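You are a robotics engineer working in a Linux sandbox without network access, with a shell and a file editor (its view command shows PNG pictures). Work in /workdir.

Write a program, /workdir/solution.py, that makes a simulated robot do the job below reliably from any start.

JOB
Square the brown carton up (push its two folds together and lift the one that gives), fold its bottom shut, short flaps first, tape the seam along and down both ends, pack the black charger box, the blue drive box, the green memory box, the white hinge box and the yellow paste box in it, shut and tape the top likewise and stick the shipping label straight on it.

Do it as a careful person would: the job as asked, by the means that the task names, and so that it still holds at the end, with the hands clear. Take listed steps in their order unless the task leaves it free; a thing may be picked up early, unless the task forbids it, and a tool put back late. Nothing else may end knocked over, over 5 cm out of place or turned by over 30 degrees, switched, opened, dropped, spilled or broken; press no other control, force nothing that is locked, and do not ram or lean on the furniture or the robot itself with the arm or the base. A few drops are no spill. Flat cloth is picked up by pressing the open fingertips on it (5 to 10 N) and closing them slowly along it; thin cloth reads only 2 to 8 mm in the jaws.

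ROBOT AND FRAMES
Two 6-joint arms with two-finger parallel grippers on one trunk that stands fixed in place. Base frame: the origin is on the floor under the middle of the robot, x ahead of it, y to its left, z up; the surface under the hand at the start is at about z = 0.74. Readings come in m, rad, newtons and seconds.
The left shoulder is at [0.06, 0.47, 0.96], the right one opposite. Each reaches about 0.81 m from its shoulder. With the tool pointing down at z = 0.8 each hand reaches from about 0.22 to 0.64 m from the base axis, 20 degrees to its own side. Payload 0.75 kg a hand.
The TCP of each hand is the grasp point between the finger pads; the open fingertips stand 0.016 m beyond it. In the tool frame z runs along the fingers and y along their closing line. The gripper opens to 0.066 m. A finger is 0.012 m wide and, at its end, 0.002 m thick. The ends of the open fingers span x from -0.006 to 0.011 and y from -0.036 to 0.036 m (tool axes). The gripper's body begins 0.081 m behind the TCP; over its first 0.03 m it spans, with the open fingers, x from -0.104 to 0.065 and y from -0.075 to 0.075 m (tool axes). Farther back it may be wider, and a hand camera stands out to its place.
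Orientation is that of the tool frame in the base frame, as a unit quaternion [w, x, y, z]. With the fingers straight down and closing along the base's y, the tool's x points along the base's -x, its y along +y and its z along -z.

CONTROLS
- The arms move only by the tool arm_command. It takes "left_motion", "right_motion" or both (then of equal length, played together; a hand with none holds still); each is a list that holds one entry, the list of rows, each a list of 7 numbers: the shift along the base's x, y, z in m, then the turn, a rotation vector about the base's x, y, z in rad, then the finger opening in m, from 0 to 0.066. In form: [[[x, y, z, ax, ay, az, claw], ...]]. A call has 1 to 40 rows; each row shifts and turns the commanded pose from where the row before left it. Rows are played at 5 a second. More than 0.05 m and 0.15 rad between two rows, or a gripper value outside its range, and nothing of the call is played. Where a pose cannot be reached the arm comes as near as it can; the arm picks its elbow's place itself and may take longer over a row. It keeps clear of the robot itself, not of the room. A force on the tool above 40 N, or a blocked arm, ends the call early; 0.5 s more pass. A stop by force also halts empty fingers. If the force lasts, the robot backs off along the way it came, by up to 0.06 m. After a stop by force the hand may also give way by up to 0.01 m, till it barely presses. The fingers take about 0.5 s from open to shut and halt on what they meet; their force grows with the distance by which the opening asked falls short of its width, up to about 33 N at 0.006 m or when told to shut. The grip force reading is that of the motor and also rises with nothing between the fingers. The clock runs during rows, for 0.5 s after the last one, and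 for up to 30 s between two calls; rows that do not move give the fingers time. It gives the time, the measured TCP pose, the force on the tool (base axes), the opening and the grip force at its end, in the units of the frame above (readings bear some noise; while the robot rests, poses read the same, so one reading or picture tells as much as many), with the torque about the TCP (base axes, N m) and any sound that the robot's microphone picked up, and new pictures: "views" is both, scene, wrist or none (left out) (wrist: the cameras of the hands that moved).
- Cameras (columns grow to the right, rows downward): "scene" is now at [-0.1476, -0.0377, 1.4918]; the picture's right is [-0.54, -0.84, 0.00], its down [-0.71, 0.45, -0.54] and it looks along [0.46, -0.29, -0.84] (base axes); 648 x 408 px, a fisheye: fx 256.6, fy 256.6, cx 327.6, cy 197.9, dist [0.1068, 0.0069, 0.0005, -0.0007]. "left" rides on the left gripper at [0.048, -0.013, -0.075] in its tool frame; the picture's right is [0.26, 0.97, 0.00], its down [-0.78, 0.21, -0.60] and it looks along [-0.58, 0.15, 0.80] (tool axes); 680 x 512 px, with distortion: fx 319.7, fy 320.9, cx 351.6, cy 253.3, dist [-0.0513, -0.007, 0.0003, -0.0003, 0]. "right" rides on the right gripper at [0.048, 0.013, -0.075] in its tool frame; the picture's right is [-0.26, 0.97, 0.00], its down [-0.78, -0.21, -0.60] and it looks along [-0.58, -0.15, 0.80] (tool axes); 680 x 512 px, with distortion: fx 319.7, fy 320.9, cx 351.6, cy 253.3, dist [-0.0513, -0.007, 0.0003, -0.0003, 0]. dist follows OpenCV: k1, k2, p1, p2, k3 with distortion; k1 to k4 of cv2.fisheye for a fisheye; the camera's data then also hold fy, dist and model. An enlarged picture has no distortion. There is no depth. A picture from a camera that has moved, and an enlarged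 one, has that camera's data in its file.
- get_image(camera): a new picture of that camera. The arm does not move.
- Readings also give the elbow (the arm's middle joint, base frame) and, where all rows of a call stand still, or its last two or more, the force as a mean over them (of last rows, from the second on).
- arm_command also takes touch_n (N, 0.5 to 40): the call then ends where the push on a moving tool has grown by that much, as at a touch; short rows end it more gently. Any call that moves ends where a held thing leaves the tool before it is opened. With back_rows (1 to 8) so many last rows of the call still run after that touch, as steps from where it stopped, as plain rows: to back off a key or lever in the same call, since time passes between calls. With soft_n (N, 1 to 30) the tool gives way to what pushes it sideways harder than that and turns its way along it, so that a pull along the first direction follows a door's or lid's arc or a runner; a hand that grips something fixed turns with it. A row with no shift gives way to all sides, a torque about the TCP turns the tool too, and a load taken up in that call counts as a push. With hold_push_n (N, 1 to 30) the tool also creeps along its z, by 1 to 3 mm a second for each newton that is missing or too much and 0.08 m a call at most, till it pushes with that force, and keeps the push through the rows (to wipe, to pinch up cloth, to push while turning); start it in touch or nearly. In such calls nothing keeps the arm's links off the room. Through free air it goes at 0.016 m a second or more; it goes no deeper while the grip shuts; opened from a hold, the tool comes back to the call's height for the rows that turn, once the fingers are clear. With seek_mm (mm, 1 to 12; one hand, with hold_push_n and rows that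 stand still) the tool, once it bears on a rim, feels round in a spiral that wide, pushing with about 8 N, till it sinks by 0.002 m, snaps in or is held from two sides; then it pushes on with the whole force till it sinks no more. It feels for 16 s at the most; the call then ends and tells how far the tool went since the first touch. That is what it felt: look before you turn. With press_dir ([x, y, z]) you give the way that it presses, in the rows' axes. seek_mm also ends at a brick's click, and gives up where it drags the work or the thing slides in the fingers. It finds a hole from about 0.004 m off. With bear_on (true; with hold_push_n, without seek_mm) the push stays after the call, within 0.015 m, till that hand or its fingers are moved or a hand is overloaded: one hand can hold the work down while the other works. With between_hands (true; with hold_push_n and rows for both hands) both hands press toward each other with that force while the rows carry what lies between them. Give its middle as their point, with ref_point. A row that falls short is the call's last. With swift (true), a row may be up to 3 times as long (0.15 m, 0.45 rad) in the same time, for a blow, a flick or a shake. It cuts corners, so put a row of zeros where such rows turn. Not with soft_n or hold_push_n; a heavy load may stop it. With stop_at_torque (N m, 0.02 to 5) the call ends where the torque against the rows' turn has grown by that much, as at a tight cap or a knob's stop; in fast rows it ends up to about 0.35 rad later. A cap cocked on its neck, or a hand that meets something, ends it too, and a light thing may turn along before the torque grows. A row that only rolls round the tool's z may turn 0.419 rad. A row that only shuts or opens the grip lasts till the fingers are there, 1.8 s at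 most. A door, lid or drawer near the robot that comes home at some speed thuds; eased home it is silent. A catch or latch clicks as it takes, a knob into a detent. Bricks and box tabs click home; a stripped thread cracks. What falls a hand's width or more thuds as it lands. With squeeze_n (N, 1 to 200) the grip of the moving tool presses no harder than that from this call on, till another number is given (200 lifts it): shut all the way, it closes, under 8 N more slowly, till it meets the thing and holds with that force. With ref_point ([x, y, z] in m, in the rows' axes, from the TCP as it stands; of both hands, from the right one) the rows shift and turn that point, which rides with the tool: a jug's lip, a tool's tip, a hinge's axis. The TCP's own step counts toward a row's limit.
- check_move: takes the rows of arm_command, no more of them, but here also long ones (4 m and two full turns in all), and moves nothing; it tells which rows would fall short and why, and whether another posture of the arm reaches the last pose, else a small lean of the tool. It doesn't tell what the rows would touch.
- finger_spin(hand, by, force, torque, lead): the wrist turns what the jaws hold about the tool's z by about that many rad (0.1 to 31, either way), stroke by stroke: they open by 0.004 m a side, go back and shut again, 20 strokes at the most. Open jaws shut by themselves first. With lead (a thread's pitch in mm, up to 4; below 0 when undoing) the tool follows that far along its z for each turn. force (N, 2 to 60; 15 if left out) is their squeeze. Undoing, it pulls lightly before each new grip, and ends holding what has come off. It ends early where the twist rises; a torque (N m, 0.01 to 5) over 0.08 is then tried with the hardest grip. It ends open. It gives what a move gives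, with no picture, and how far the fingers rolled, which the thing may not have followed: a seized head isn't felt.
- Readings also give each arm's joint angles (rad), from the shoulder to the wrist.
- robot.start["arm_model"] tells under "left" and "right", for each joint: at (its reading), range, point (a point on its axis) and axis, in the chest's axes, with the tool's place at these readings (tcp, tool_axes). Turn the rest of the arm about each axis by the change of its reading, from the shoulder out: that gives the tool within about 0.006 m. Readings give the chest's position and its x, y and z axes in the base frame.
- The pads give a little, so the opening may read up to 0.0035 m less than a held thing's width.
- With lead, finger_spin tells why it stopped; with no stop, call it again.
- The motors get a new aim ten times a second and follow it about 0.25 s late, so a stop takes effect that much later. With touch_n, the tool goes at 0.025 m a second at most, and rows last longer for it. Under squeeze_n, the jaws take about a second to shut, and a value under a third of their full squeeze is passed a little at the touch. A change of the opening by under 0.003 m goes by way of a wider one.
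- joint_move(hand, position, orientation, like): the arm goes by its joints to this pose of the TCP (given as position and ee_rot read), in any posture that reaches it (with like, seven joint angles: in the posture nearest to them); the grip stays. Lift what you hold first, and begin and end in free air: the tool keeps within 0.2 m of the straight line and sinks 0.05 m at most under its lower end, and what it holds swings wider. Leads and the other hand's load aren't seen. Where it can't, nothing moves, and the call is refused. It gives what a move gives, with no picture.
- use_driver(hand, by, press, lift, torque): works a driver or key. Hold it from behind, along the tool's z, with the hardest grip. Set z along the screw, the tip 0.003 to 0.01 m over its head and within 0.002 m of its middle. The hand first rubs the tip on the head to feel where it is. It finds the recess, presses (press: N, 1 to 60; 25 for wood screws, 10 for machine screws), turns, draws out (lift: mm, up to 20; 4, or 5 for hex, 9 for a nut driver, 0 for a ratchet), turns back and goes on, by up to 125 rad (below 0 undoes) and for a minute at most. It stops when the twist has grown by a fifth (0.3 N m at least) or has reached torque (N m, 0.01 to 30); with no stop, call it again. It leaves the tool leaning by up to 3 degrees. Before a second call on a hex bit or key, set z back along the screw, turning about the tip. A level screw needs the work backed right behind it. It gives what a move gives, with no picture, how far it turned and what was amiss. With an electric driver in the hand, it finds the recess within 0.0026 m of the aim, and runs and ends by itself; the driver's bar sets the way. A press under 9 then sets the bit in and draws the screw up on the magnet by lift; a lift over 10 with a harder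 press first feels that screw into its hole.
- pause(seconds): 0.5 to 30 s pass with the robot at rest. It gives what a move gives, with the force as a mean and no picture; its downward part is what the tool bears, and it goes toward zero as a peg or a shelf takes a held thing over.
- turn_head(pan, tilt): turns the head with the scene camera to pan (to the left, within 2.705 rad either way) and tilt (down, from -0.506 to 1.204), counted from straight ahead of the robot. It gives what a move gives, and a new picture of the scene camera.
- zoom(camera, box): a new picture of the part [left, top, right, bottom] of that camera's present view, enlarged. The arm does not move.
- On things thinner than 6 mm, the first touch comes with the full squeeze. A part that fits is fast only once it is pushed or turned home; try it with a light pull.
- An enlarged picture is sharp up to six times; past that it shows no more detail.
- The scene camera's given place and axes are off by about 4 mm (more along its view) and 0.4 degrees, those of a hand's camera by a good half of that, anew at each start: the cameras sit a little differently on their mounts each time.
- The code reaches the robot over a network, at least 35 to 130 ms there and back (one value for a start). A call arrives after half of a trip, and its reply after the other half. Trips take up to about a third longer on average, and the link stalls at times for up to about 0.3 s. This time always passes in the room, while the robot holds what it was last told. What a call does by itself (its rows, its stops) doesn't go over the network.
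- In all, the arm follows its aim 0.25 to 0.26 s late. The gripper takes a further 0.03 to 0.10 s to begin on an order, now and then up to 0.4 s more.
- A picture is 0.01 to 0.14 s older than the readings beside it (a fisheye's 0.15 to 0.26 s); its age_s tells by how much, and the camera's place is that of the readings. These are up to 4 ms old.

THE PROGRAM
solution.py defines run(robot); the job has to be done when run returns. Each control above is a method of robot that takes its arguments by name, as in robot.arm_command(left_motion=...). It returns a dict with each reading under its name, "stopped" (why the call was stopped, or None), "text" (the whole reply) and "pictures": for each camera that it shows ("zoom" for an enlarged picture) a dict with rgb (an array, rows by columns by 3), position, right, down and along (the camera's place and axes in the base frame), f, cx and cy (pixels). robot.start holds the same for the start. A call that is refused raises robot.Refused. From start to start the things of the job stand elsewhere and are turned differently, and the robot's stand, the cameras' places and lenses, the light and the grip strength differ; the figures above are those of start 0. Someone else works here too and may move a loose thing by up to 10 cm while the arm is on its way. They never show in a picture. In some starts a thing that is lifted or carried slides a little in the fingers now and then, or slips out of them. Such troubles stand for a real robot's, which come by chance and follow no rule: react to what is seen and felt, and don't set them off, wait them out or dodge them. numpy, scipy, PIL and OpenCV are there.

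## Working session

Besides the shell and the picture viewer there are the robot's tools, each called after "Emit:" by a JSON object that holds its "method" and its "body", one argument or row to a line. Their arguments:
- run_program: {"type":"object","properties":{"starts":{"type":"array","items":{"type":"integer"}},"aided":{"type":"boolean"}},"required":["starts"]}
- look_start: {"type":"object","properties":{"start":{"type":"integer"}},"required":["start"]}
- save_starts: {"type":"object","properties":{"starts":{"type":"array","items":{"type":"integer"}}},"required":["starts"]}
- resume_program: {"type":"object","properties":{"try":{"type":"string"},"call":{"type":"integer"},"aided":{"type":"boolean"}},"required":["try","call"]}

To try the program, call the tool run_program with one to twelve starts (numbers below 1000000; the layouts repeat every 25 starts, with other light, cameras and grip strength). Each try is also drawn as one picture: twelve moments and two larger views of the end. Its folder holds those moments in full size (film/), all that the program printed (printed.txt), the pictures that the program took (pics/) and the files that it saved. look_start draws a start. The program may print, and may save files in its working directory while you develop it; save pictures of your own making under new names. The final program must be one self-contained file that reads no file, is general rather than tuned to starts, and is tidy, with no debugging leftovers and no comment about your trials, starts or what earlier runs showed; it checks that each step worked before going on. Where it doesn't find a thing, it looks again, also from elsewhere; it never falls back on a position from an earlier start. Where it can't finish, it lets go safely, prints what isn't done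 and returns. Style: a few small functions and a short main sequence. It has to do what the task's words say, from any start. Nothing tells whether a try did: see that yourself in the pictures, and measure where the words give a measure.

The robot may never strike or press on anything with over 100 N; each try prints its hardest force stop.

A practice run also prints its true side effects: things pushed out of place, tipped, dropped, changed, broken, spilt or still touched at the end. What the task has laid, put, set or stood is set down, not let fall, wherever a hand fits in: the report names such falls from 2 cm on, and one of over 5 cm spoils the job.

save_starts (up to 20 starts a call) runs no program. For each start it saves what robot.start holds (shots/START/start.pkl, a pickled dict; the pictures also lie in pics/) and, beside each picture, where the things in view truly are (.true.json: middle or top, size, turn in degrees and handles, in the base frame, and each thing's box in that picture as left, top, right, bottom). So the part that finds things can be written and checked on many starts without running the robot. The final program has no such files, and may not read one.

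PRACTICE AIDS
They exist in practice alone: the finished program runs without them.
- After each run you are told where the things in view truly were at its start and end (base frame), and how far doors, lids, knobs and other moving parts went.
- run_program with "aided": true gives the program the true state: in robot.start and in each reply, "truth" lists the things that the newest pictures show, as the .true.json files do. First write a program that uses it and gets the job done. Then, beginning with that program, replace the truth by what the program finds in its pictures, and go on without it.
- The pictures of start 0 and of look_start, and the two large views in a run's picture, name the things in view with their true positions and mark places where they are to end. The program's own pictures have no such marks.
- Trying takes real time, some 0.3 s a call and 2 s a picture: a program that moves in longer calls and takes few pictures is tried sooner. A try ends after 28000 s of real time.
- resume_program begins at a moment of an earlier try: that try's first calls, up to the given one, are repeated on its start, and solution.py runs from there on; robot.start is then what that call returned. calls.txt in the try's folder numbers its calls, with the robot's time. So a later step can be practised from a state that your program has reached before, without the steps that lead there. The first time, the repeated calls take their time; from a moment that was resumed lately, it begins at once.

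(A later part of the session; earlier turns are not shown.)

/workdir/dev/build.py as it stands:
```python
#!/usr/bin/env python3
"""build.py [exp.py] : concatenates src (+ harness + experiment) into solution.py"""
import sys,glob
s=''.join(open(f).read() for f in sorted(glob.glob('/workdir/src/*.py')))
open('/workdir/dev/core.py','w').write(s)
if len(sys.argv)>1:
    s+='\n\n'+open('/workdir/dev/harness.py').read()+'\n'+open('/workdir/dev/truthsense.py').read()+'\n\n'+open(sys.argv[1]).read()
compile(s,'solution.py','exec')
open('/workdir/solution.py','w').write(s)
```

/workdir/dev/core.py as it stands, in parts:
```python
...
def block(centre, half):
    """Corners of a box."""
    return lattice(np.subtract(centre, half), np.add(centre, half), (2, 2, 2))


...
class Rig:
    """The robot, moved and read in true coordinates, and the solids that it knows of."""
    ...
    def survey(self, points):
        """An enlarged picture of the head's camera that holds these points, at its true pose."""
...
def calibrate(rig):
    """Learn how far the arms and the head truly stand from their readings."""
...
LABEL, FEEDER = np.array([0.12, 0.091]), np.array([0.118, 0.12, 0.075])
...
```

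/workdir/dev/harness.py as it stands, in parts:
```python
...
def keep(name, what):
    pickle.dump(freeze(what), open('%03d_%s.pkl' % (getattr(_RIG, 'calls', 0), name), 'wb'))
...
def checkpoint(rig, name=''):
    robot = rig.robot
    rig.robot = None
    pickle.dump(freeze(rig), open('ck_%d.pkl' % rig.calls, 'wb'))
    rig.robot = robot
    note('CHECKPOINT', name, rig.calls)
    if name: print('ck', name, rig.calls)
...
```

View /workdir/tmp/a.png

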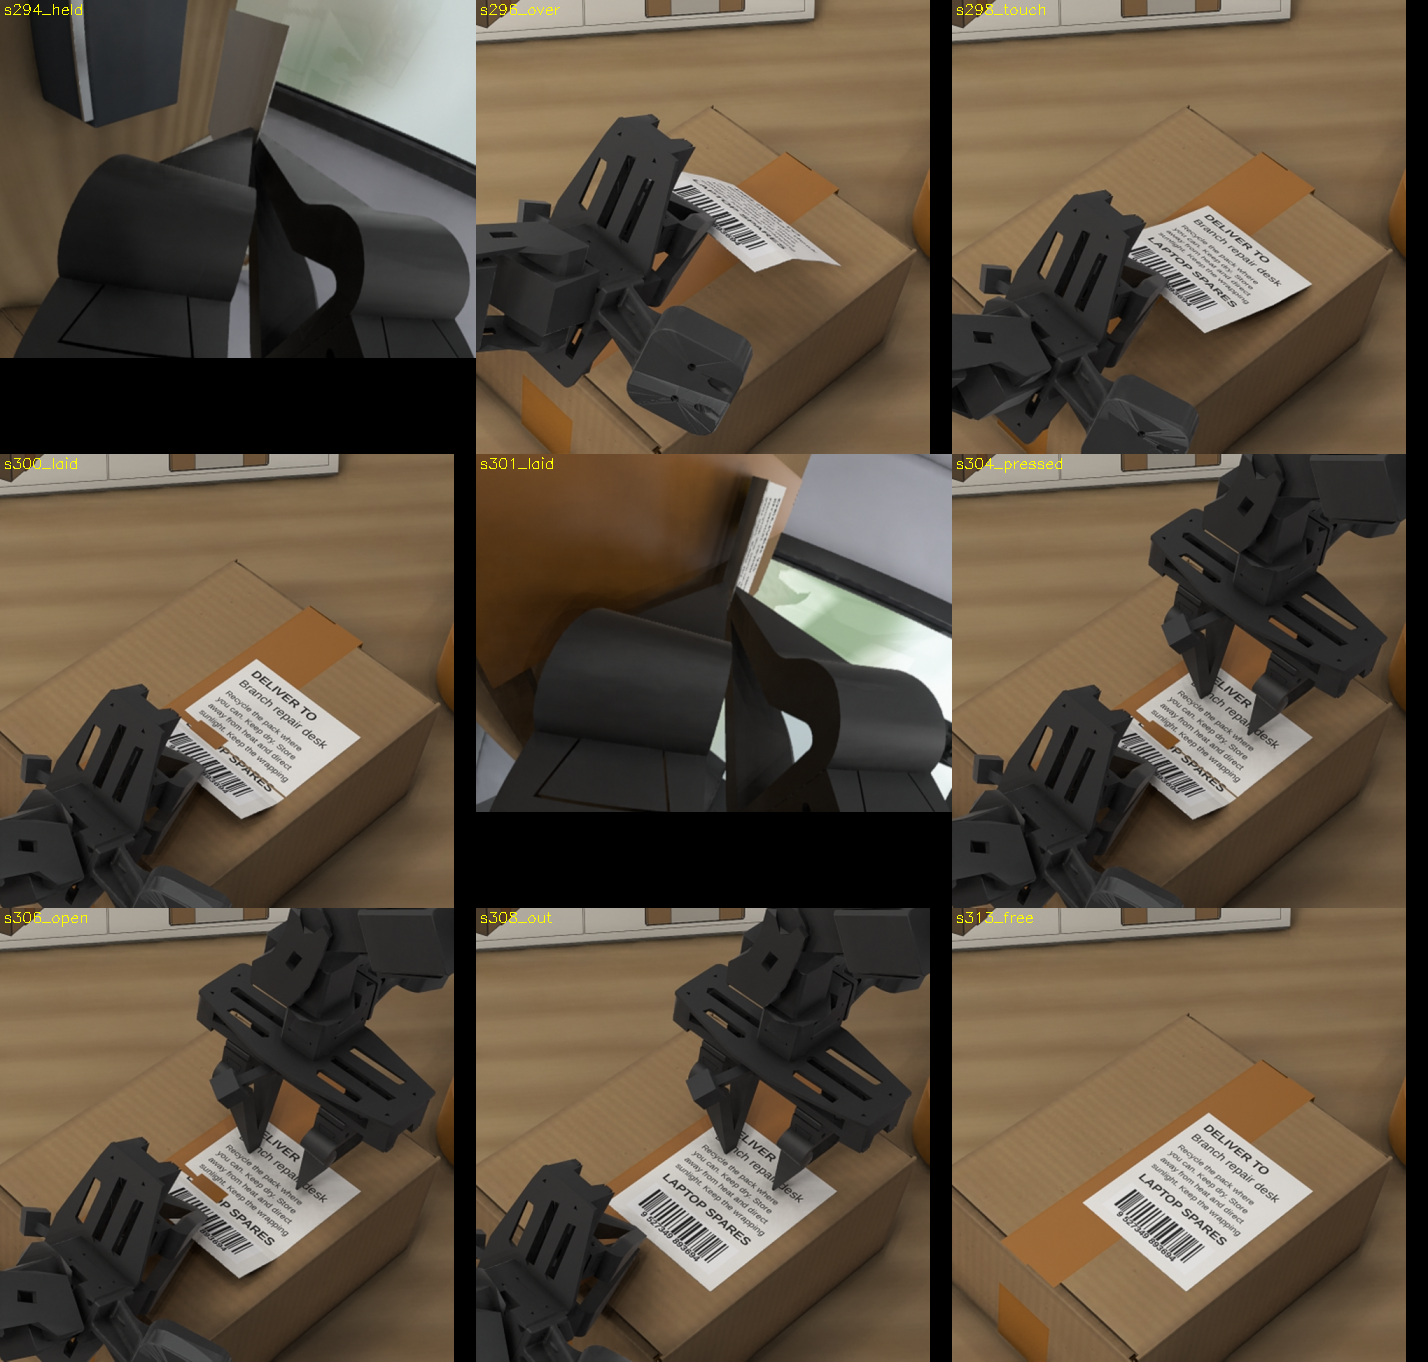

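```bash
cd /workdir
cat > dev/e.py <<'E'
def main(robot):
    import json
    rig=Rig(robot); rig.calls=0
    calibrate(rig)
    views=[rig.survey(block([x,y,z],[.14,.14,.02])) for x,z,ys in ((.35,.76,(-.56,-.28,0,.28,.56)),(.63,.76,(-.56,-.28,0,.28,.56)),(.8,.87,(-.25,.1,.5))) for y in ys]
    keep('survey',views); json.dump(rig.truth,open('truth.json','w')); checkpoint(rig,'cal')
E
python3 dev/build.py dev/e.py
```

```text
(no output)
```

Emit:
{"method": "run_program", "body": {
  "starts": [0,1,2,3,4,5,6,7,8,9,10,11],
  "aided": true
}}

```text
start 0: the program ran to its end; ended at 54 s after 47 calls; force stops 0; side effects: none; picture: runs/067_start0/film.png
truly, at the start (base frame, m): brown carton middle [0.421, -0.201, 0.742], turned -77.0 degrees; black charger box middle [0.345, 0.061, 0.758], turned -62.0 degrees; brown carton inside top [0.377, -0.211, 0.833], turned -77.0 degrees; blue drive box middle [0.441, 0.104, 0.751], turned -88.0 degrees; green memory box middle [0.604, -0.156, 0.749], turned -75.0 degrees; white hinge box middle [0.648, -0.276, 0.754], turned -93.0 degrees; yellow paste box middle [0.691, -0.394, 0.751], turned 58.0 degrees; shipping label middle [0.535, 0.064, 0.815], turned -105.0 degrees; brown carton back bottom flap middle [0.366, -0.398, 0.752], turned to 0.0 degrees (shut 90.0, open 0.0); brown carton back wall middle [0.46, -0.377, 0.752], turned to 178.0 degrees (shut 90.0, open 0.0); label feeder middle [0.557, 0.058, 0.777], turned -105.0 degrees; brown carton left wall middle [0.414, -0.172, 0.749], turned to 2.0 degrees (shut 90.0, open 0.0); brown carton left bottom flap middle [0.324, -0.192, 0.749], turned to 0.0 degrees (shut 90.0, open 0.0); brown carton front bottom flap middle [0.327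, -0.222, 0.742], turned to 0.0 degrees (shut 90.0, open 0.0); brown carton left top flap middle [0.504, -0.152, 0.749], turned to 0.0 degrees (shut 90.0, open 0.0); lithium cell middle [0.396, 0.243, 0.755], turned 90.0 degrees
truly, at the end (base frame, m): brown carton middle [0.421, -0.201, 0.742], turned -77.0 degrees; black charger box middle [0.345, 0.061, 0.758], turned -62.0 degrees; brown carton inside top [0.377, -0.211, 0.833], turned -77.0 degrees; blue drive box middle [0.441, 0.104, 0.751], turned -88.0 degrees; green memory box middle [0.604, -0.156, 0.749], turned -75.0 degrees; white hinge box middle [0.648, -0.276, 0.754], turned -93.0 degrees; yellow paste box middle [0.691, -0.394, 0.751], turned 58.0 degrees; shipping label middle [0.535, 0.064, 0.815], turned -105.0 degrees; grey pack shell middle [0.368, 0.54, 0.746], turned -90.0 degrees; brown carton back bottom flap middle [0.366, -0.398, 0.752], turned to 0.0 degrees (shut 90.0, open 0.0); brown carton back wall middle [0.46, -0.377, 0.752], turned to 178.0 degrees (shut 90.0, open 0.0); red tape gun middle [0.509, -0.593, 0.769], turned 17.0 degrees; lithium cell middle [0.396, 0.327, 0.755], turned -90.0 degrees; lithium cell middle [0.434, 0.327, 0.755], turned -90.0 degrees; lithium cell middle [0.472, 0.327, 0.755], turned 90.0 degrees; lithium cell middle [0.51, 0.327, 0.755], turned 90.0 degrees
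truly, parts that move: brown carton back bottom flap turns from 90 (shut) to 0 (open) degrees: 0 at the start, 0 to 0 on the way, 0 at the end; brown carton back wall turns from 90 (shut) to 0 (open) degrees: 178 at the start, 178 to 178 on the way, 178 at the end; brown carton left wall turns from 90 (shut) to 0 (open) degrees: 2 at the start, 2 to 2 on the way, 2 at the end; brown carton left bottom flap turns from 90 (shut) to 0 (open) degrees: 0 at the start, 0 to 0 on the way, 0 at the end; brown carton front bottom flap turns from 90 (shut) to 0 (open) degrees: 0 at the start, 0 to 0 on the way, 0 at the end; brown carton left top flap turns from 90 (shut) to 0 (open) degrees: 0 at the start, 0 to 0 on the way, 0 at the end; brown carton back top flap turns from 90 (shut) to 0 (open) degrees: 0 at the start, 0 to 0 on the way, 0 at the end; brown carton front top flap turns from 90 (shut) to 0 (open) degrees: 0 at the start, 0 to 0 on the way, 0 at the end
ck cal 47

start 1: the program ran to its end; ended at 53 s after 47 calls; force stops 0; side effects: none; picture: runs/067_start1/film.png
truly, at the start (base frame, m): brown carton middle [0.41, -0.275, 0.742], turned -90.0 degrees; black charger box middle [0.295, -0.01, 0.758], turned -87.0 degrees; brown carton inside top [0.365, -0.275, 0.833], turned -90.0 degrees; blue drive box middle [0.393, -0.063, 0.751], turned -180.0 degrees; green memory box middle [0.623, -0.124, 0.749], turned 20.0 degrees; white hinge box middle [0.637, -0.216, 0.754], turned -154.0 degrees; yellow paste box middle [0.665, -0.328, 0.751], turned 94.0 degrees; shipping label middle [0.508, 0.0, 0.815], turned -90.0 degrees; lithium cell middle [0.346, 0.143, 0.755], turned 90.0 degrees; lithium cell middle [0.384,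 0.143, 0.755], turned -90.0 degrees; lithium cell middle [0.422, 0.143, 0.755], turned -90.0 degrees; brown carton left bottom flap middle [0.318, -0.245, 0.749], turned to 0.0 degrees (shut 90.0, open 0.0); label feeder middle [0.531, 0.0, 0.777], turned -90.0 degrees; lithium cell middle [0.46, 0.143, 0.755], turned -90.0 degrees; brown carton back wall middle [0.41, -0.455, 0.752], turned to 178.0 degrees (shut 90.0, open 0.0); lithium cell middle [0.346, 0.227, 0.755], turned -90.0 degrees
truly, at the end (base frame, m): brown carton middle [0.41, -0.275, 0.742], turned -90.0 degrees; black charger box middle [0.295, -0.01, 0.758], turned -87.0 degrees; brown carton inside top [0.365, -0.275, 0.833], turned -90.0 degrees; blue drive box middle [0.393, -0.063, 0.751], turned -180.0 degrees; green memory box middle [0.623, -0.124, 0.749], turned 20.0 degrees; white hinge box middle [0.637, -0.216, 0.754], turned -154.0 degrees; yellow paste box middle [0.665, -0.328, 0.751], turned 94.0 degrees; shipping label middle [0.508, 0.0, 0.815], turned -90.0 degrees; brown carton back bottom flap middle [0.314, -0.455, 0.752], turned to 0.0 degrees (shut 90.0, open 0.0); brown carton back wall middle [0.41, -0.455, 0.752], turned to 178.0 degrees (shut 90.0, open 0.0); grey pack shell middle [0.318, 0.44, 0.746], turned -90.0 degrees; brown carton back top flap middle [0.506, -0.455, 0.752], turned to 0.0 degrees (shut 90.0, open 0.0); red tape gun middle [0.404, -0.716, 0.769], turned 10.0 degrees; brown carton front bottom flap middle [0.314, -0.275, 0.742], turned to 0.0 degrees (shut 90.0, open 0.0)
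truly, parts that move: brown carton left bottom flap turns from 90 (shut) to 0 (open) degrees: 0 at the start, 0 to 0 on the way, 0 at the end; brown carton back wall turns from 90 (shut) to 0 (open) degrees: 178 at the start, 178 to 178 on the way, 178 at the end; brown carton back bottom flap turns from 90 (shut) to 0 (open) degrees: 0 at the start, 0 to 0 on the way, 0 at the end; brown carton back top flap turns from 90 (shut) to 0 (open) degrees: 0 at the start, 0 to 0 on the way, 0 at the end; brown carton left wall turns from 90 (shut) to 0 (open) degrees: 2 at the start, 2 to 2 on the way, 2 at the end; brown carton front bottom flap turns from 90 (shut) to 0 (open) degrees: 0 at the start, 0 to 0 on the way, 0 at the end; brown carton left top flap turns from 90 (shut) to 0 (open) degrees: 0 at the start, 0 to 0 on the way, 0 at the end; brown carton front top flap turns from 90 (shut) to 0 (open) degrees: 0 at the start, 0 to 0 on the way, 0 at the end
ck cal 47

start 2: the program ran to its end; ended at 50 s after 47 calls; force stops 0; side effects: none; picture: runs/067_start2/film.png
truly, at the start (base frame, m): black charger box middle [0.281, 0.257, 0.758], turned 86.0 degrees; brown carton inside top [0.365, -0.075, 0.833], turned -90.0 degrees; blue drive box middle [0.385, 0.147, 0.751], turned -76.0 degrees; green memory box middle [0.487, 0.086, 0.749], turned -163.0 degrees; white hinge box middle [0.608, -0.11, 0.754], turned -93.0 degrees; yellow paste box middle [0.618, -0.277, 0.751], turned -74.0 degrees; shipping label middle [0.508, 0.2, 0.815], turned -90.0 degrees; brown carton back wall middle [0.41, -0.255, 0.752], turned to 178.0 degrees (shut 90.0, open 0.0); brown carton back bottom flap middle [0.314, -0.255, 0.752],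 turned to 0.0 degrees (shut 90.0, open 0.0); brown carton back top flap middle [0.506, -0.255, 0.752], turned to 0.0 degrees (shut 90.0, open 0.0); brown carton front bottom flap middle [0.314, -0.075, 0.742], turned to 0.0 degrees (shut 90.0, open 0.0); brown carton left wall middle [0.41, -0.045, 0.749], turned to 2.0 degrees (shut 90.0, open 0.0); brown carton left bottom flap middle [0.318, -0.045, 0.749], turned to 0.0 degrees (shut 90.0, open 0.0); brown carton front top flap middle [0.506, -0.075, 0.742], turned to 0.0 degrees (shut 90.0, open 0.0); brown carton left top flap middle [0.502, -0.045, 0.749], turned to 0.0 degrees (shut 90.0, open 0.0); label feeder middle [0.531, 0.2, 0.777], turned -90.0 degrees
truly, at the end (base frame, m): brown carton middle [0.41, -0.075, 0.742], turned -90.0 degrees; black charger box middle [0.281, 0.257, 0.758], turned 86.0 degrees; brown carton inside top [0.365, -0.075, 0.833], turned -90.0 degrees; blue drive box middle [0.385, 0.147, 0.751], turned -76.0 degrees; green memory box middle [0.487, 0.086, 0.749], turned -163.0 degrees; white hinge box middle [0.608, -0.11, 0.754], turned -93.0 degrees; yellow paste box middle [0.618, -0.277, 0.751], turned -74.0 degrees; shipping label middle [0.508, 0.2, 0.815], turned -90.0 degrees; red tape gun middle [0.404, -0.516, 0.769], turned 10.0 degrees; lithium cell middle [0.345, 0.427, 0.755], turned -90.0 degrees; lithium cell middle [0.383, 0.427, 0.755], turned -90.0 degrees; lithium cell middle [0.421, 0.427, 0.755], turned 90.0 degrees; lithium cell middle [0.459, 0.427, 0.755], turned 90.0 degrees; lithium cell middle [0.345, 0.343, 0.755], turned 90.0 degrees; lithium cell middle [0.383, 0.343, 0.755], turned -90.0 degrees; cell cradle middle [0.42, 0.385, 0.744],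 turned -90.0 degrees
truly, parts that move: brown carton back wall turns from 90 (shut) to 0 (open) degrees: 178 at the start, 178 to 178 on the way, 178 at the end; brown carton back bottom flap turns from 90 (shut) to 0 (open) degrees: 0 at the start, 0 to 0 on the way, 0 at the end; brown carton back top flap turns from 90 (shut) to 0 (open) degrees: 0 at the start, 0 to 0 on the way, 0 at the end; brown carton front bottom flap turns from 90 (shut) to 0 (open) degrees: 0 at the start, 0 to 0 on the way, 0 at the end; brown carton left wall turns from 90 (shut) to 0 (open) degrees: 2 at the start, 2 to 2 on the way, 2 at the end; brown carton left bottom flap turns from 90 (shut) to 0 (open) degrees: 0 at the start, 0 to 0 on the way, 0 at the end; brown carton front top flap turns from 90 (shut) to 0 (open) degrees: 0 at the start, 0 to 0 on the way, 0 at the end; brown carton left top flap turns from 90 (shut) to 0 (open) degrees: 0 at the start, 0 to 0 on the way, 0 at the end
ck cal 47

start 3: the program ran to its end; ended at 52 s after 47 calls; force stops 0; side effects: none; picture: runs/067_start3/film.png
truly, at the start (base frame, m): brown carton middle [0.41, -0.175, 0.742], turned -90.0 degrees; black charger box middle [0.295, 0.09, 0.758], turned -87.0 degrees; brown carton inside top [0.365, -0.175, 0.833], turned -90.0 degrees; blue drive box middle [0.393, 0.057, 0.751], turned -57.0 degrees; green memory box middle [0.622, -0.089, 0.749], turned 118.0 degrees; white hinge box middle [0.608, -0.21, 0.754], turned -93.0 degrees; yellow paste box middle [0.625, -0.383, 0.751], turned 74.0 degrees; shipping label middle [0.508, 0.1, 0.815], turned -90.0 degrees; label feeder middle [0.531, 0.1, 0.777], turned -90.0 degrees; brown carton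 back wall middle [0.41, -0.355, 0.752], turned to 178.0 degrees (shut 90.0, open 0.0); brown carton left bottom flap middle [0.318, -0.145, 0.749], turned to 0.0 degrees (shut 90.0, open 0.0); brown carton left wall middle [0.41, -0.145, 0.749], turned to 2.0 degrees (shut 90.0, open 0.0); brown carton back bottom flap middle [0.314, -0.355, 0.752], turned to 0.0 degrees (shut 90.0, open 0.0); brown carton back top flap middle [0.506, -0.355, 0.752], turned to 0.0 degrees (shut 90.0, open 0.0); lithium cell middle [0.346, 0.243, 0.755], turned 90.0 degrees; lithium cell middle [0.384, 0.243, 0.755], turned -90.0 degrees
truly, at the end (base frame, m): brown carton middle [0.41, -0.175, 0.742], turned -90.0 degrees; black charger box middle [0.295, 0.09, 0.758], turned -87.0 degrees; brown carton inside top [0.365, -0.175, 0.833], turned -90.0 degrees; blue drive box middle [0.393, 0.057, 0.751], turned -57.0 degrees; green memory box middle [0.622, -0.089, 0.749], turned 118.0 degrees; white hinge box middle [0.608, -0.21, 0.754], turned -93.0 degrees; yellow paste box middle [0.625, -0.383, 0.751], turned 74.0 degrees; shipping label middle [0.508, 0.1, 0.815], turned -90.0 degrees; red tape gun middle [0.404, -0.616, 0.769], turned 10.0 degrees; grey pack shell middle [0.318, 0.54, 0.746], turned -90.0 degrees; brown carton back bottom flap middle [0.314, -0.355, 0.752], turned to 0.0 degrees (shut 90.0, open 0.0); brown carton back wall middle [0.41, -0.355, 0.752], turned to 178.0 degrees (shut 90.0, open 0.0); lithium cell middle [0.346, 0.327, 0.755], turned -90.0 degrees; lithium cell middle [0.384, 0.327, 0.755], turned -90.0 degrees; lithium cell middle [0.422, 0.327, 0.755], turned 90.0 degrees; lithium cell middle [0.46, 0.327, 0.755], turned 90.0 degrees
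truly, parts that move: brown carton back wall turns from 90 (shut) to 0 (open) degrees: 178 at the start, 178 to 178 on the way, 178 at the end; brown carton left bottom flap turns from 90 (shut) to 0 (open) degrees: 0 at the start, 0 to 0 on the way, 0 at the end; brown carton left wall turns from 90 (shut) to 0 (open) degrees: 2 at the start, 2 to 2 on the way, 2 at the end; brown carton back bottom flap turns from 90 (shut) to 0 (open) degrees: 0 at the start, 0 to 0 on the way, 0 at the end; brown carton back top flap turns from 90 (shut) to 0 (open) degrees: 0 at the start, 0 to 0 on the way, 0 at the end; brown carton front bottom flap turns from 90 (shut) to 0 (open) degrees: 0 at the start, 0 to 0 on the way, 0 at the end; brown carton left top flap turns from 90 (shut) to 0 (open) degrees: 0 at the start, 0 to 0 on the way, 0 at the end; brown carton front top flap turns from 90 (shut) to 0 (open) degrees: 0 at the start, 0 to 0 on the way, 0 at the end
ck cal 47

start 4: the program ran to its end; ended at 51 s after 47 calls; force stops 0; side effects: none; picture: runs/067_start4/film.png
truly, at the start (base frame, m): black charger box middle [0.329, 0.086, 0.758], turned -89.0 degrees; brown carton inside top [0.39, -0.251, 0.833], turned -94.0 degrees; blue drive box middle [0.348, -0.047, 0.751], turned 125.0 degrees; green memory box middle [0.568, -0.056, 0.749], turned -172.0 degrees; white hinge box middle [0.694, -0.166, 0.754], turned 72.0 degrees; yellow paste box middle [0.707, -0.369, 0.751], turned 107.0 degrees; shipping label middle [0.582, 0.07, 0.815], turned -98.0 degrees; grey pack shell middle [0.368, 0.49, 0.746], turned -90.0 degrees; brown carton back wall middle [0.423, -0.433, 0.752], turned to 178.0 degrees (shut 90.0,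 open 0.0); brown carton left wall middle [0.436, -0.224, 0.749], turned to 2.0 degrees (shut 90.0, open 0.0); brown carton back top flap middle [0.519, -0.439, 0.752], turned to 0.0 degrees (shut 90.0, open 0.0); brown carton front top flap middle [0.531, -0.26, 0.742], turned to 0.0 degrees (shut 90.0, open 0.0); brown carton left top flap middle [0.528, -0.229, 0.749], turned to 0.0 degrees (shut 90.0, open 0.0); brown carton back bottom flap middle [0.327, -0.427, 0.752], turned to 0.0 degrees (shut 90.0, open 0.0); brown carton front bottom flap middle [0.338, -0.248, 0.742], turned to 0.0 degrees (shut 90.0, open 0.0); brown carton left bottom flap middle [0.344, -0.218, 0.749], turned to 0.0 degrees (shut 90.0, open 0.0)
truly, at the end (base frame, m): brown carton middle [0.434, -0.254, 0.742], turned -94.0 degrees; black charger box middle [0.329, 0.086, 0.758], turned -89.0 degrees; brown carton inside top [0.39, -0.251, 0.833], turned -94.0 degrees; blue drive box middle [0.348, -0.047, 0.751], turned 125.0 degrees; green memory box middle [0.568, -0.056, 0.749], turned -172.0 degrees; white hinge box middle [0.694, -0.166, 0.754], turned 72.0 degrees; yellow paste box middle [0.707, -0.369, 0.751], turned 107.0 degrees; shipping label middle [0.582, 0.07, 0.815], turned -98.0 degrees; grey pack shell middle [0.368, 0.49, 0.746], turned -90.0 degrees; brown carton back bottom flap middle [0.327, -0.427, 0.752], turned to 0.0 degrees (shut 90.0, open 0.0); brown carton back wall middle [0.423, -0.433, 0.752], turned to 178.0 degrees (shut 90.0, open 0.0); brown carton back top flap middle [0.519, -0.439, 0.752], turned to 0.0 degrees (shut 90.0, open 0.0); lithium cell middle [0.396, 0.277, 0.755], turned -90.0 degrees; lithium cell middle [0.434, 0.277, 0.755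], turned -90.0 degrees; red tape gun middle [0.543, -0.64, 0.769], turned 9.0 degrees; lithium cell middle [0.472, 0.277, 0.755], turned 90.0 degrees
truly, parts that move: brown carton back wall turns from 90 (shut) to 0 (open) degrees: 178 at the start, 178 to 178 on the way, 178 at the end; brown carton left wall turns from 90 (shut) to 0 (open) degrees: 2 at the start, 2 to 2 on the way, 2 at the end; brown carton back top flap turns from 90 (shut) to 0 (open) degrees: 0 at the start, 0 to 0 on the way, 0 at the end; brown carton front top flap turns from 90 (shut) to 0 (open) degrees: 0 at the start, 0 to 0 on the way, 0 at the end; brown carton left top flap turns from 90 (shut) to 0 (open) degrees: 0 at the start, 0 to 0 on the way, 0 at the end; brown carton back bottom flap turns from 90 (shut) to 0 (open) degrees: 0 at the start, 0 to 0 on the way, 0 at the end; brown carton front bottom flap turns from 90 (shut) to 0 (open) degrees: 0 at the start, 0 to 0 on the way, 0 at the end; brown carton left bottom flap turns from 90 (shut) to 0 (open) degrees: 0 at the start, 0 to 0 on the way, 0 at the end
ck cal 47

start 5: the program ran to its end; ended at 50 s after 47 calls; force stops 0; side effects: none; picture: runs/067_start5/film.png
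truly, at the start (base frame, m): black charger box middle [0.44, 0.222, 0.758], turned 34.0 degrees; brown carton inside top [0.299, -0.149, 0.833], turned -66.0 degrees; blue drive box middle [0.448, 0.085, 0.751], turned -2.0 degrees; green memory box middle [0.571, 0.033, 0.749], turned 18.0 degrees; white hinge box middle [0.628, -0.17, 0.754], turned 55.0 degrees; yellow paste box middle [0.643, -0.293, 0.751], turned 83.0 degrees; shipping label middle [0.576, 0.187, 0.815], turned -63.0 degrees; grey pack shell middle [0.318, 0.64, 0.746], turned -90.0 degrees; brown carton left wall middle [0.327, -0.103, 0.749], turned to 2.0 degrees (shut 90.0, open 0.0); brown carton left bottom flap middle [0.243, -0.141, 0.749], turned to 0.0 degrees (shut 90.0, open 0.0); brown carton front bottom flap middle [0.252, -0.17, 0.742], turned to 0.0 degrees (shut 90.0, open 0.0); brown carton left top flap middle [0.411, -0.065, 0.749], turned to 0.0 degrees (shut 90.0, open 0.0); brown carton front top flap middle [0.427, -0.091, 0.742], turned to 0.0 degrees (shut 90.0, open 0.0); lithium cell middle [0.346, 0.427, 0.755], turned -90.0 degrees; lithium cell middle [0.384, 0.427, 0.755], turned -90.0 degrees; lithium cell middle [0.422, 0.427, 0.755], turned 90.0 degrees
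truly, at the end (base frame, m): brown carton middle [0.339, -0.131, 0.742], turned -66.0 degrees; black charger box middle [0.44, 0.222, 0.758], turned 34.0 degrees; brown carton inside top [0.299, -0.149, 0.833], turned -66.0 degrees; blue drive box middle [0.448, 0.085, 0.751], turned -2.0 degrees; green memory box middle [0.571, 0.033, 0.749], turned 18.0 degrees; white hinge box middle [0.628, -0.17, 0.754], turned 55.0 degrees; yellow paste box middle [0.643, -0.293, 0.751], turned 83.0 degrees; shipping label middle [0.576, 0.187, 0.815], turned -63.0 degrees; lithium cell middle [0.346, 0.427, 0.755], turned -90.0 degrees; lithium cell middle [0.384, 0.427, 0.755], turned -90.0 degrees; red tape gun middle [0.446, -0.471, 0.769], turned 8.0 degrees; lithium cell middle [0.422, 0.427, 0.755], turned 90.0 degrees; lithium cell middle [0.46, 0.427, 0.755], turned 90.0 degrees; lithium cell middle [0.346, 0.343, 0.755], turned 90.0 degrees; lithium cell middle [0.384, 0.343, 0.755], turned -90.0 degrees; cell cradle middle [0.42, 0.385, 0.744], turned -90.0 degrees
truly, parts that move: brown carton left wall turns from 90 (shut) to 0 (open) degrees: 2 at the start, 2 to 2 on the way, 2 at the end; brown carton left bottom flap turns from 90 (shut) to 0 (open) degrees: 0 at the start, 0 to 0 on the way, 0 at the end; brown carton front bottom flap turns from 90 (shut) to 0 (open) degrees: 0 at the start, 0 to 0 on the way, 0 at the end; brown carton left top flap turns from 90 (shut) to 0 (open) degrees: 0 at the start, 0 to 0 on the way, 0 at the end; brown carton front top flap turns from 90 (shut) to 0 (open) degrees: 0 at the start, 0 to 0 on the way, 0 at the end; brown carton back wall turns from 90 (shut) to 0 (open) degrees: 178 at the start, 178 to 178 on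 the way, 178 at the end; brown carton back bottom flap turns from 90 (shut) to 0 (open) degrees: 0 at the start, 0 to 0 on the way, 0 at the end; brown carton back top flap turns from 90 (shut) to 0 (open) degrees: 0 at the start, 0 to 0 on the way, 0 at the end
ck cal 47

start 6: the program ran to its end; ended at 52 s after 47 calls; force stops 0; side effects: none; picture: runs/067_start6/film.png
truly, at the start (base frame, m): black charger box middle [0.33, 0.221, 0.758], turned 158.0 degrees; brown carton inside top [0.399, -0.052, 0.833], turned -94.0 degrees; blue drive box middle [0.436, 0.255, 0.751], turned -96.0 degrees; green memory box middle [0.723, 0.247, 0.749], turned 143.0 degrees; white hinge box middle [0.666, -0.078, 0.754], turned 17.0 degrees; yellow paste box middle [0.637, -0.257, 0.751], turned 105.0 degrees; shipping label middle [0.545, 0.227, 0.815], turned -82.0 degrees; brown carton back bottom flap middle [0.336, -0.228, 0.752], turned to 0.0 degrees (shut 90.0, open 0.0); brown carton front bottom flap middle [0.347, -0.049, 0.742], turned to 0.0 degrees (shut 90.0, open 0.0); brown carton left bottom flap middle [0.353, -0.019, 0.749], turned to 0.0 degrees (shut 90.0, open 0.0); brown carton back wall middle [0.432, -0.234, 0.752], turned to 178.0 degrees (shut 90.0, open 0.0); brown carton left wall middle [0.445, -0.025, 0.749], turned to 2.0 degrees (shut 90.0, open 0.0); brown carton back top flap middle [0.528, -0.24, 0.752], turned to 0.0 degrees (shut 90.0, open 0.0); brown carton front top flap middle [0.54, -0.061, 0.742], turned to 0.0 degrees (shut 90.0, open 0.0); brown carton left top flap middle [0.538, -0.03, 0.749], turned to 0.0 degrees (shut 90.0, open 0.0); label feeder middle [0.568, 0.231, 0.777], turned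 -82.0 degrees
truly, at the end (base frame, m): brown carton middle [0.443, -0.055, 0.742], turned -94.0 degrees; black charger box middle [0.33, 0.221, 0.758], turned 158.0 degrees; brown carton inside top [0.399, -0.052, 0.833], turned -94.0 degrees; blue drive box middle [0.436, 0.255, 0.751], turned -96.0 degrees; green memory box middle [0.723, 0.247, 0.749], turned 143.0 degrees; white hinge box middle [0.666, -0.078, 0.754], turned 17.0 degrees; yellow paste box middle [0.637, -0.257, 0.751], turned 105.0 degrees; shipping label middle [0.545, 0.227, 0.815], turned -82.0 degrees; lithium cell middle [0.396, 0.477, 0.755], turned -90.0 degrees; lithium cell middle [0.434, 0.477, 0.755], turned -90.0 degrees; red tape gun middle [0.463, -0.448, 0.769], turned 6.0 degrees; lithium cell middle [0.396, 0.393, 0.755], turned 90.0 degrees; lithium cell middle [0.472, 0.477, 0.755], turned 90.0 degrees; lithium cell middle [0.434, 0.393, 0.755], turned -90.0 degrees; lithium cell middle [0.51, 0.477, 0.755], turned 90.0 degrees; lithium cell middle [0.472, 0.393, 0.755], turned -90.0 degrees
truly, parts that move: brown carton back bottom flap turns from 90 (shut) to 0 (open) degrees: 0 at the start, 0 to 0 on the way, 0 at the end; brown carton front bottom flap turns from 90 (shut) to 0 (open) degrees: 0 at the start, 0 to 0 on the way, 0 at the end; brown carton left bottom flap turns from 90 (shut) to 0 (open) degrees: 0 at the start, 0 to 0 on the way, 0 at the end; brown carton back wall turns from 90 (shut) to 0 (open) degrees: 178 at the start, 178 to 178 on the way, 178 at the end; brown carton left wall turns from 90 (shut) to 0 (open) degrees: 2 at the start, 2 to 2 on the way, 2 at the end; brown carton back top flap turns from 90 (shut) to 0 (open) degrees: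 0 at the start, 0 to 0 on the way, 0 at the end; brown carton front top flap turns from 90 (shut) to 0 (open) degrees: 0 at the start, 0 to 0 on the way, 0 at the end; brown carton left top flap turns from 90 (shut) to 0 (open) degrees: 0 at the start, 0 to 0 on the way, 0 at the end
ck cal 47

start 7: the program ran to its end; ended at 49 s after 47 calls; force stops 0; side effects: none; picture: runs/067_start7/film.png
truly, at the start (base frame, m): black charger box middle [0.354, 0.182, 0.758], turned 69.0 degrees; brown carton inside top [0.405, -0.015, 0.833], turned -99.0 degrees; blue drive box middle [0.47, 0.235, 0.751], turned -80.0 degrees; green memory box middle [0.662, 0.121, 0.749], turned 34.0 degrees; white hinge box middle [0.667, -0.113, 0.754], turned -136.0 degrees; yellow paste box middle [0.657, -0.286, 0.751], turned 121.0 degrees; shipping label middle [0.558, 0.25, 0.815], turned -90.0 degrees; brown carton back wall middle [0.423, -0.199, 0.752], turned to 178.0 degrees (shut 90.0, open 0.0); brown carton back bottom flap middle [0.327, -0.185, 0.752], turned to 0.0 degrees (shut 90.0, open 0.0); brown carton back top flap middle [0.518, -0.214, 0.752], turned to 0.0 degrees (shut 90.0, open 0.0); brown carton front bottom flap middle [0.354, -0.007, 0.742], turned to 0.0 degrees (shut 90.0, open 0.0); brown carton left wall middle [0.454, 0.008, 0.749], turned to 2.0 degrees (shut 90.0, open 0.0); brown carton left bottom flap middle [0.362, 0.022, 0.749], turned to 0.0 degrees (shut 90.0, open 0.0); brown carton front top flap middle [0.545, -0.036, 0.742], turned to 0.0 degrees (shut 90.0, open 0.0); brown carton left top flap middle [0.545, -0.005, 0.749], turned to 0.0 degrees (shut 90.0, open 0.0); red tape gun middle [0.502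, -0.47, 0.769], turned 11.0 degrees
truly, at the end (base frame, m): brown carton middle [0.449, -0.021, 0.742], turned -99.0 degrees; black charger box middle [0.354, 0.182, 0.758], turned 69.0 degrees; brown carton inside top [0.405, -0.015, 0.833], turned -99.0 degrees; blue drive box middle [0.47, 0.235, 0.751], turned -80.0 degrees; green memory box middle [0.662, 0.121, 0.749], turned 34.0 degrees; white hinge box middle [0.667, -0.113, 0.754], turned -136.0 degrees; yellow paste box middle [0.657, -0.286, 0.751], turned 121.0 degrees; shipping label middle [0.558, 0.25, 0.815], turned -90.0 degrees; lithium cell middle [0.396, 0.477, 0.755], turned -90.0 degrees; lithium cell middle [0.434, 0.477, 0.755], turned -90.0 degrees; lithium cell middle [0.396, 0.393, 0.755], turned 90.0 degrees; lithium cell middle [0.472, 0.477, 0.755], turned 90.0 degrees; lithium cell middle [0.434, 0.393, 0.755], turned -90.0 degrees; red tape gun middle [0.502, -0.47, 0.769], turned 11.0 degrees; lithium cell middle [0.472, 0.393, 0.755], turned -90.0 degrees; lithium cell middle [0.51, 0.477, 0.755], turned 90.0 degrees
truly, parts that move: brown carton back wall turns from 90 (shut) to 0 (open) degrees: 178 at the start, 178 to 178 on the way, 178 at the end; brown carton back bottom flap turns from 90 (shut) to 0 (open) degrees: 0 at the start, 0 to 0 on the way, 0 at the end; brown carton back top flap turns from 90 (shut) to 0 (open) degrees: 0 at the start, 0 to 0 on the way, 0 at the end; brown carton front bottom flap turns from 90 (shut) to 0 (open) degrees: 0 at the start, 0 to 0 on the way, 0 at the end; brown carton left wall turns from 90 (shut) to 0 (open) degrees: 2 at the start, 2 to 2 on the way, 2 at the end; brown carton left bottom flap turns from 90 (shut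) to 0 (open) degrees: 0 at the start, 0 to 0 on the way, 0 at the end; brown carton front top flap turns from 90 (shut) to 0 (open) degrees: 0 at the start, 0 to 0 on the way, 0 at the end; brown carton left top flap turns from 90 (shut) to 0 (open) degrees: 0 at the start, 0 to 0 on the way, 0 at the end
ck cal 47

start 8: the program ran to its end; ended at 50 s after 47 calls; force stops 0; side effects: none; picture: runs/067_start8/film.png
truly, at the start (base frame, m): brown carton middle [0.346, -0.259, 0.742], turned -79.0 degrees; black charger box middle [0.232, 0.025, 0.758], turned -116.0 degrees; brown carton inside top [0.302, -0.267, 0.833], turned -79.0 degrees; blue drive box middle [0.333, 0.052, 0.751], turned 82.0 degrees; green memory box middle [0.582, -0.011, 0.749], turned 49.0 degrees; white hinge box middle [0.555, -0.21, 0.754], turned 70.0 degrees; yellow paste box middle [0.582, -0.419, 0.751], turned -159.0 degrees; shipping label middle [0.432, -0.015, 0.815], turned -84.0 degrees; label feeder middle [0.454, -0.013, 0.777], turned -84.0 degrees; brown carton back bottom flap middle [0.284, -0.453, 0.752], turned to 0.0 degrees (shut 90.0, open 0.0); brown carton back wall middle [0.379, -0.435, 0.752], turned to 178.0 degrees (shut 90.0, open 0.0); lithium cell middle [0.334, 0.193, 0.755], turned -90.0 degrees; lithium cell middle [0.372, 0.193, 0.755], turned -90.0 degrees; lithium cell middle [0.296, 0.193, 0.755], turned 90.0 degrees; lithium cell middle [0.41, 0.193, 0.755], turned -90.0 degrees; brown carton left top flap middle [0.431, -0.212, 0.749], turned to 0.0 degrees (shut 90.0, open 0.0)
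truly, at the end (base frame, m): brown carton middle [0.346, -0.259, 0.742], turned -79.0 degrees; black charger box middle [0.232, 0.025, 0.758], turned -116.0 degrees; brown carton inside top [0.302, -0.267, 0.833], turned -79.0 degrees; blue drive box middle [0.333, 0.052, 0.751], turned 82.0 degrees; green memory box middle [0.582, -0.011, 0.749], turned 49.0 degrees; white hinge box middle [0.555, -0.21, 0.754], turned 70.0 degrees; yellow paste box middle [0.582, -0.419, 0.751], turned -159.0 degrees; shipping label middle [0.432, -0.015, 0.815], turned -84.0 degrees; brown carton back wall middle [0.379, -0.435, 0.752], turned to 178.0 degrees (shut 90.0, open 0.0); brown carton back bottom flap middle [0.284, -0.453, 0.752], turned to 0.0 degrees (shut 90.0, open 0.0); red tape gun middle [0.42, -0.61, 0.769], turned -7.0 degrees; grey pack shell middle [0.268, 0.49, 0.746], turned -90.0 degrees; brown carton back top flap middle [0.474, -0.418, 0.752], turned to 0.0 degrees (shut 90.0, open 0.0); lithium cell middle [0.334, 0.277, 0.755], turned -90.0 degrees; lithium cell middle [0.372, 0.277, 0.755], turned 90.0 degrees; lithium cell middle [0.296, 0.277, 0.755], turned -90.0 degrees
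truly, parts that move: brown carton back bottom flap turns from 90 (shut) to 0 (open) degrees: 0 at the start, 0 to 0 on the way, 0 at the end; brown carton back wall turns from 90 (shut) to 0 (open) degrees: 178 at the start, 178 to 178 on the way, 178 at the end; brown carton left top flap turns from 90 (shut) to 0 (open) degrees: 0 at the start, 0 to 0 on the way, 0 at the end; brown carton back top flap turns from 90 (shut) to 0 (open) degrees: 0 at the start, 0 to 0 on the way, 0 at the end; brown carton front bottom flap turns from 90 (shut) to 0 (open) degrees: 0 at the start, 0 to 0 on the way, 0 at the end; brown carton left wall turns from 90 (shut) to 0 (open) degrees: 2 at the start, 2 to 2 on the way, 2 at the end; brown carton left bottom flap turns from 90 (shut) to 0 (open) degrees: 0 at the start, 0 to 0 on the way, 0 at the end; brown carton front top flap turns from 90 (shut) to 0 (open) degrees: 0 at the start, 0 to 0 on the way, 0 at the end
ck cal 47

start 9: the program ran to its end; ended at 53 s after 47 calls; force stops 0; side effects: none; picture: runs/067_start9/film.png
truly, at the start (base frame, m): brown carton middle [0.46, -0.175, 0.742], turned -90.0 degrees; black charger box middle [0.345, 0.09, 0.758], turned -87.0 degrees; brown carton inside top [0.415, -0.175, 0.833], turned -90.0 degrees; blue drive box middle [0.449, 0.065, 0.751], turned 59.0 degrees; green memory box middle [0.662, -0.12, 0.749], turned -103.0 degrees; white hinge box middle [0.693, -0.239, 0.754], turned -9.0 degrees; yellow paste box middle [0.678, -0.386, 0.751], turned -164.0 degrees; shipping label middle [0.558, 0.1, 0.815], turned -90.0 degrees; lithium cell middle [0.396, 0.243, 0.755], turned 90.0 degrees; brown carton back wall middle [0.46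, -0.355, 0.752], turned to 178.0 degrees (shut 90.0, open 0.0); brown carton back bottom flap middle [0.364, -0.355, 0.752], turned to 0.0 degrees (shut 90.0, open 0.0); lithium cell middle [0.434, 0.243, 0.755], turned -90.0 degrees; lithium cell middle [0.472, 0.243, 0.755], turned -90.0 degrees; label feeder middle [0.581, 0.1, 0.777], turned -90.0 degrees; brown carton back top flap middle [0.556, -0.355, 0.752], turned to 0.0 degrees (shut 90.0, open 0.0); lithium cell middle [0.51, 0.243, 0.755], turned -90.0 degrees
truly, at the end (base frame, m): brown carton middle [0.46, -0.175, 0.742], turned -90.0 degrees; black charger box middle [0.345, 0.09, 0.758], turned -87.0 degrees; brown carton inside top [0.415, -0.175, 0.833], turned -90.0 degrees; blue drive box middle [0.449, 0.065, 0.751], turned 59.0 degrees; green memory box middle [0.662, -0.12, 0.749], turned -103.0 degrees; white hinge box middle [0.693, -0.239, 0.754], turned -9.0 degrees; yellow paste box middle [0.678, -0.386, 0.751], turned -164.0 degrees; shipping label middle [0.558, 0.1, 0.815], turned -90.0 degrees; grey pack shell middle [0.368, 0.54, 0.746], turned -90.0 degrees; red tape gun middle [0.454, -0.616, 0.769], turned 10.0 degrees; brown carton back bottom flap middle [0.364, -0.355, 0.752], turned to 0.0 degrees (shut 90.0, open 0.0); lithium cell middle [0.396, 0.327, 0.755], turned -90.0 degrees; brown carton back wall middle [0.46, -0.355, 0.752], turned to 178.0 degrees (shut 90.0, open 0.0); lithium cell middle [0.434, 0.327, 0.755], turned -90.0 degrees; lithium cell middle [0.472, 0.327, 0.755], turned 90.0 degrees; lithium cell middle [0.51, 0.327, 0.755], turned 90.0 degrees
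truly, parts that move: brown carton back wall turns from 90 (shut) to 0 (open) degrees: 178 at the start, 178 to 178 on the way, 178 at the end; brown carton back bottom flap turns from 90 (shut) to 0 (open) degrees: 0 at the start, 0 to 0 on the way, 0 at the end; brown carton back top flap turns from 90 (shut) to 0 (open) degrees: 0 at the start, 0 to 0 on the way, 0 at the end; brown carton front bottom flap turns from 90 (shut) to 0 (open) degrees: 0 at the start, 0 to 0 on the way, 0 at the end; brown carton left bottom flap turns from 90 (shut) to 0 (open) degrees: 0 at the start, 0 to 0 on the way, 0 at the end; brown carton left wall turns from 90 (shut) to 0 (open) degrees: 2 at the start, 2 to 2 on the way, 2 at the end; brown carton left top flap turns from 90 (shut) to 0 (open) degrees: 0 at the start, 0 to 0 on the way, 0 at the end; brown carton front top flap turns from 90 (shut) to 0 (open) degrees: 0 at the start, 0 to 0 on the way, 0 at the end
ck cal 47

start 10: the program ran to its end; ended at 49 s after 47 calls; force stops 0; side effects: none; picture: runs/067_start10/film.png
truly, at the start (base frame, m): brown carton middle [0.406, -0.179, 0.742], turned -71.0 degrees; black charger box middle [0.338, 0.028, 0.758], turned 109.0 degrees; brown carton inside top [0.364, -0.193, 0.833], turned -71.0 degrees; blue drive box middle [0.443, 0.101, 0.751], turned -69.0 degrees; green memory box middle [0.644, -0.105, 0.749], turned 169.0 degrees; white hinge box middle [0.676, -0.231, 0.754], turned -145.0 degrees; yellow paste box middle [0.652, -0.353, 0.751], turned -69.0 degrees; shipping label middle [0.561, 0.036, 0.815], turned -85.0 degrees; brown carton left wall middle [0.396, -0.15, 0.749], turned to 2.0 degrees (shut 90.0,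 open 0.0); brown carton left top flap middle [0.484, -0.12, 0.749], turned to 0.0 degrees (shut 90.0, open 0.0); brown carton left bottom flap middle [0.309, -0.18, 0.749], turned to 0.0 degrees (shut 90.0, open 0.0); brown carton back wall middle [0.465, -0.349, 0.752], turned to 178.0 degrees (shut 90.0, open 0.0); brown carton back bottom flap middle [0.374, -0.38, 0.752], turned to 0.0 degrees (shut 90.0, open 0.0); label feeder middle [0.584, 0.038, 0.777], turned -85.0 degrees; brown carton front top flap middle [0.497, -0.147, 0.742], turned to 0.0 degrees (shut 90.0, open 0.0); lithium cell middle [0.396, 0.243, 0.755], turned 90.0 degrees
truly, at the end (base frame, m): brown carton middle [0.406, -0.179, 0.742], turned -71.0 degrees; black charger box middle [0.338, 0.028, 0.758], turned 109.0 degrees; brown carton inside top [0.364, -0.193, 0.833], turned -71.0 degrees; blue drive box middle [0.443, 0.101, 0.751], turned -69.0 degrees; green memory box middle [0.644, -0.105, 0.749], turned 169.0 degrees; white hinge box middle [0.676, -0.231, 0.754], turned -145.0 degrees; yellow paste box middle [0.652, -0.353, 0.751], turned -69.0 degrees; shipping label middle [0.561, 0.036, 0.815], turned -85.0 degrees; grey pack shell middle [0.368, 0.54, 0.746], turned -90.0 degrees; brown carton back bottom flap middle [0.374, -0.38, 0.752], turned to 0.0 degrees (shut 90.0, open 0.0); lithium cell middle [0.396, 0.327, 0.755], turned -90.0 degrees; lithium cell middle [0.434, 0.327, 0.755], turned -90.0 degrees; red tape gun middle [0.533, -0.551, 0.769], turned 13.0 degrees; brown carton back wall middle [0.465, -0.349, 0.752], turned to 178.0 degrees (shut 90.0, open 0.0); lithium cell middle [0.472, 0.327, 0.755], turned 90.0 degrees; lithium cell middle [0.51,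 0.327, 0.755], turned 90.0 degrees
truly, parts that move: brown carton left wall turns from 90 (shut) to 0 (open) degrees: 2 at the start, 2 to 2 on the way, 2 at the end; brown carton left top flap turns from 90 (shut) to 0 (open) degrees: 0 at the start, 0 to 0 on the way, 0 at the end; brown carton left bottom flap turns from 90 (shut) to 0 (open) degrees: 0 at the start, 0 to 0 on the way, 0 at the end; brown carton back wall turns from 90 (shut) to 0 (open) degrees: 178 at the start, 178 to 178 on the way, 178 at the end; brown carton back bottom flap turns from 90 (shut) to 0 (open) degrees: 0 at the start, 0 to 0 on the way, 0 at the end; brown carton front top flap turns from 90 (shut) to 0 (open) degrees: 0 at the start, 0 to 0 on the way, 0 at the end; brown carton back top flap turns from 90 (shut) to 0 (open) degrees: 0 at the start, 0 to 0 on the way, 0 at the end; brown carton front bottom flap turns from 90 (shut) to 0 (open) degrees: 0 at the start, 0 to 0 on the way, 0 at the end
ck cal 47

start 11: the program ran to its end; ended at 52 s after 47 calls; force stops 0; side effects: none; picture: runs/067_start11/film.png
truly, at the start (base frame, m): black charger box middle [0.361, 0.214, 0.758], turned 95.0 degrees; brown carton inside top [0.361, -0.076, 0.833], turned -93.0 degrees; blue drive box middle [0.367, 0.11, 0.751], turned 171.0 degrees; green memory box middle [0.606, 0.038, 0.749], turned -41.0 degrees; white hinge box middle [0.629, -0.074, 0.754], turned -50.0 degrees; yellow paste box middle [0.617, -0.236, 0.751], turned 131.0 degrees; shipping label middle [0.516, 0.198, 0.815], turned -96.0 degrees; brown carton back bottom flap middle [0.299, -0.253, 0.752], turned to 0.0 degrees (shut 90.0, open 0.0); brown carton front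 bottom flap middle [0.309, -0.074, 0.742], turned to 0.0 degrees (shut 90.0, open 0.0); brown carton left bottom flap middle [0.315, -0.044, 0.749], turned to 0.0 degrees (shut 90.0, open 0.0); brown carton back wall middle [0.395, -0.259, 0.752], turned to 178.0 degrees (shut 90.0, open 0.0); brown carton left wall middle [0.407, -0.049, 0.749], turned to 2.0 degrees (shut 90.0, open 0.0); brown carton back top flap middle [0.491, -0.264, 0.752], turned to 0.0 degrees (shut 90.0, open 0.0); brown carton left top flap middle [0.499, -0.054, 0.749], turned to 0.0 degrees (shut 90.0, open 0.0); brown carton front top flap middle [0.501, -0.084, 0.742], turned to 0.0 degrees (shut 90.0, open 0.0); lithium cell middle [0.346, 0.343, 0.755], turned 90.0 degrees
truly, at the end (base frame, m): brown carton middle [0.405, -0.079, 0.742], turned -93.0 degrees; black charger box middle [0.361, 0.214, 0.758], turned 95.0 degrees; brown carton inside top [0.361, -0.076, 0.833], turned -93.0 degrees; blue drive box middle [0.367, 0.11, 0.751], turned 171.0 degrees; green memory box middle [0.606, 0.038, 0.749], turned -41.0 degrees; white hinge box middle [0.629, -0.074, 0.754], turned -50.0 degrees; yellow paste box middle [0.617, -0.236, 0.751], turned 131.0 degrees; shipping label middle [0.516, 0.198, 0.815], turned -96.0 degrees; red tape gun middle [0.42, -0.464, 0.769], turned 16.0 degrees; lithium cell middle [0.346, 0.427, 0.755], turned -90.0 degrees; lithium cell middle [0.384, 0.427, 0.755], turned -90.0 degrees; lithium cell middle [0.422, 0.427, 0.755], turned 90.0 degrees; lithium cell middle [0.46, 0.427, 0.755], turned 90.0 degrees; lithium cell middle [0.346, 0.343, 0.755], turned 90.0 degrees; lithium cell middle [0.384, 0.343, 0.755], turned -90.0 degrees; cell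 cradle middle [0.42, 0.385, 0.744], turned -90.0 degrees
truly, parts that move: brown carton back bottom flap turns from 90 (shut) to 0 (open) degrees: 0 at the start, 0 to 0 on the way, 0 at the end; brown carton front bottom flap turns from 90 (shut) to 0 (open) degrees: 0 at the start, 0 to 0 on the way, 0 at the end; brown carton left bottom flap turns from 90 (shut) to 0 (open) degrees: 0 at the start, 0 to 0 on the way, 0 at the end; brown carton back wall turns from 90 (shut) to 0 (open) degrees: 178 at the start, 178 to 178 on the way, 178 at the end; brown carton left wall turns from 90 (shut) to 0 (open) degrees: 2 at the start, 2 to 2 on the way, 2 at the end; brown carton back top flap turns from 90 (shut) to 0 (open) degrees: 0 at the start, 0 to 0 on the way, 0 at the end; brown carton left top flap turns from 90 (shut) to 0 (open) degrees: 0 at the start, 0 to 0 on the way, 0 at the end; brown carton front top flap turns from 90 (shut) to 0 (open) degrees: 0 at the start, 0 to 0 on the way, 0 at the end
ck cal 47
```

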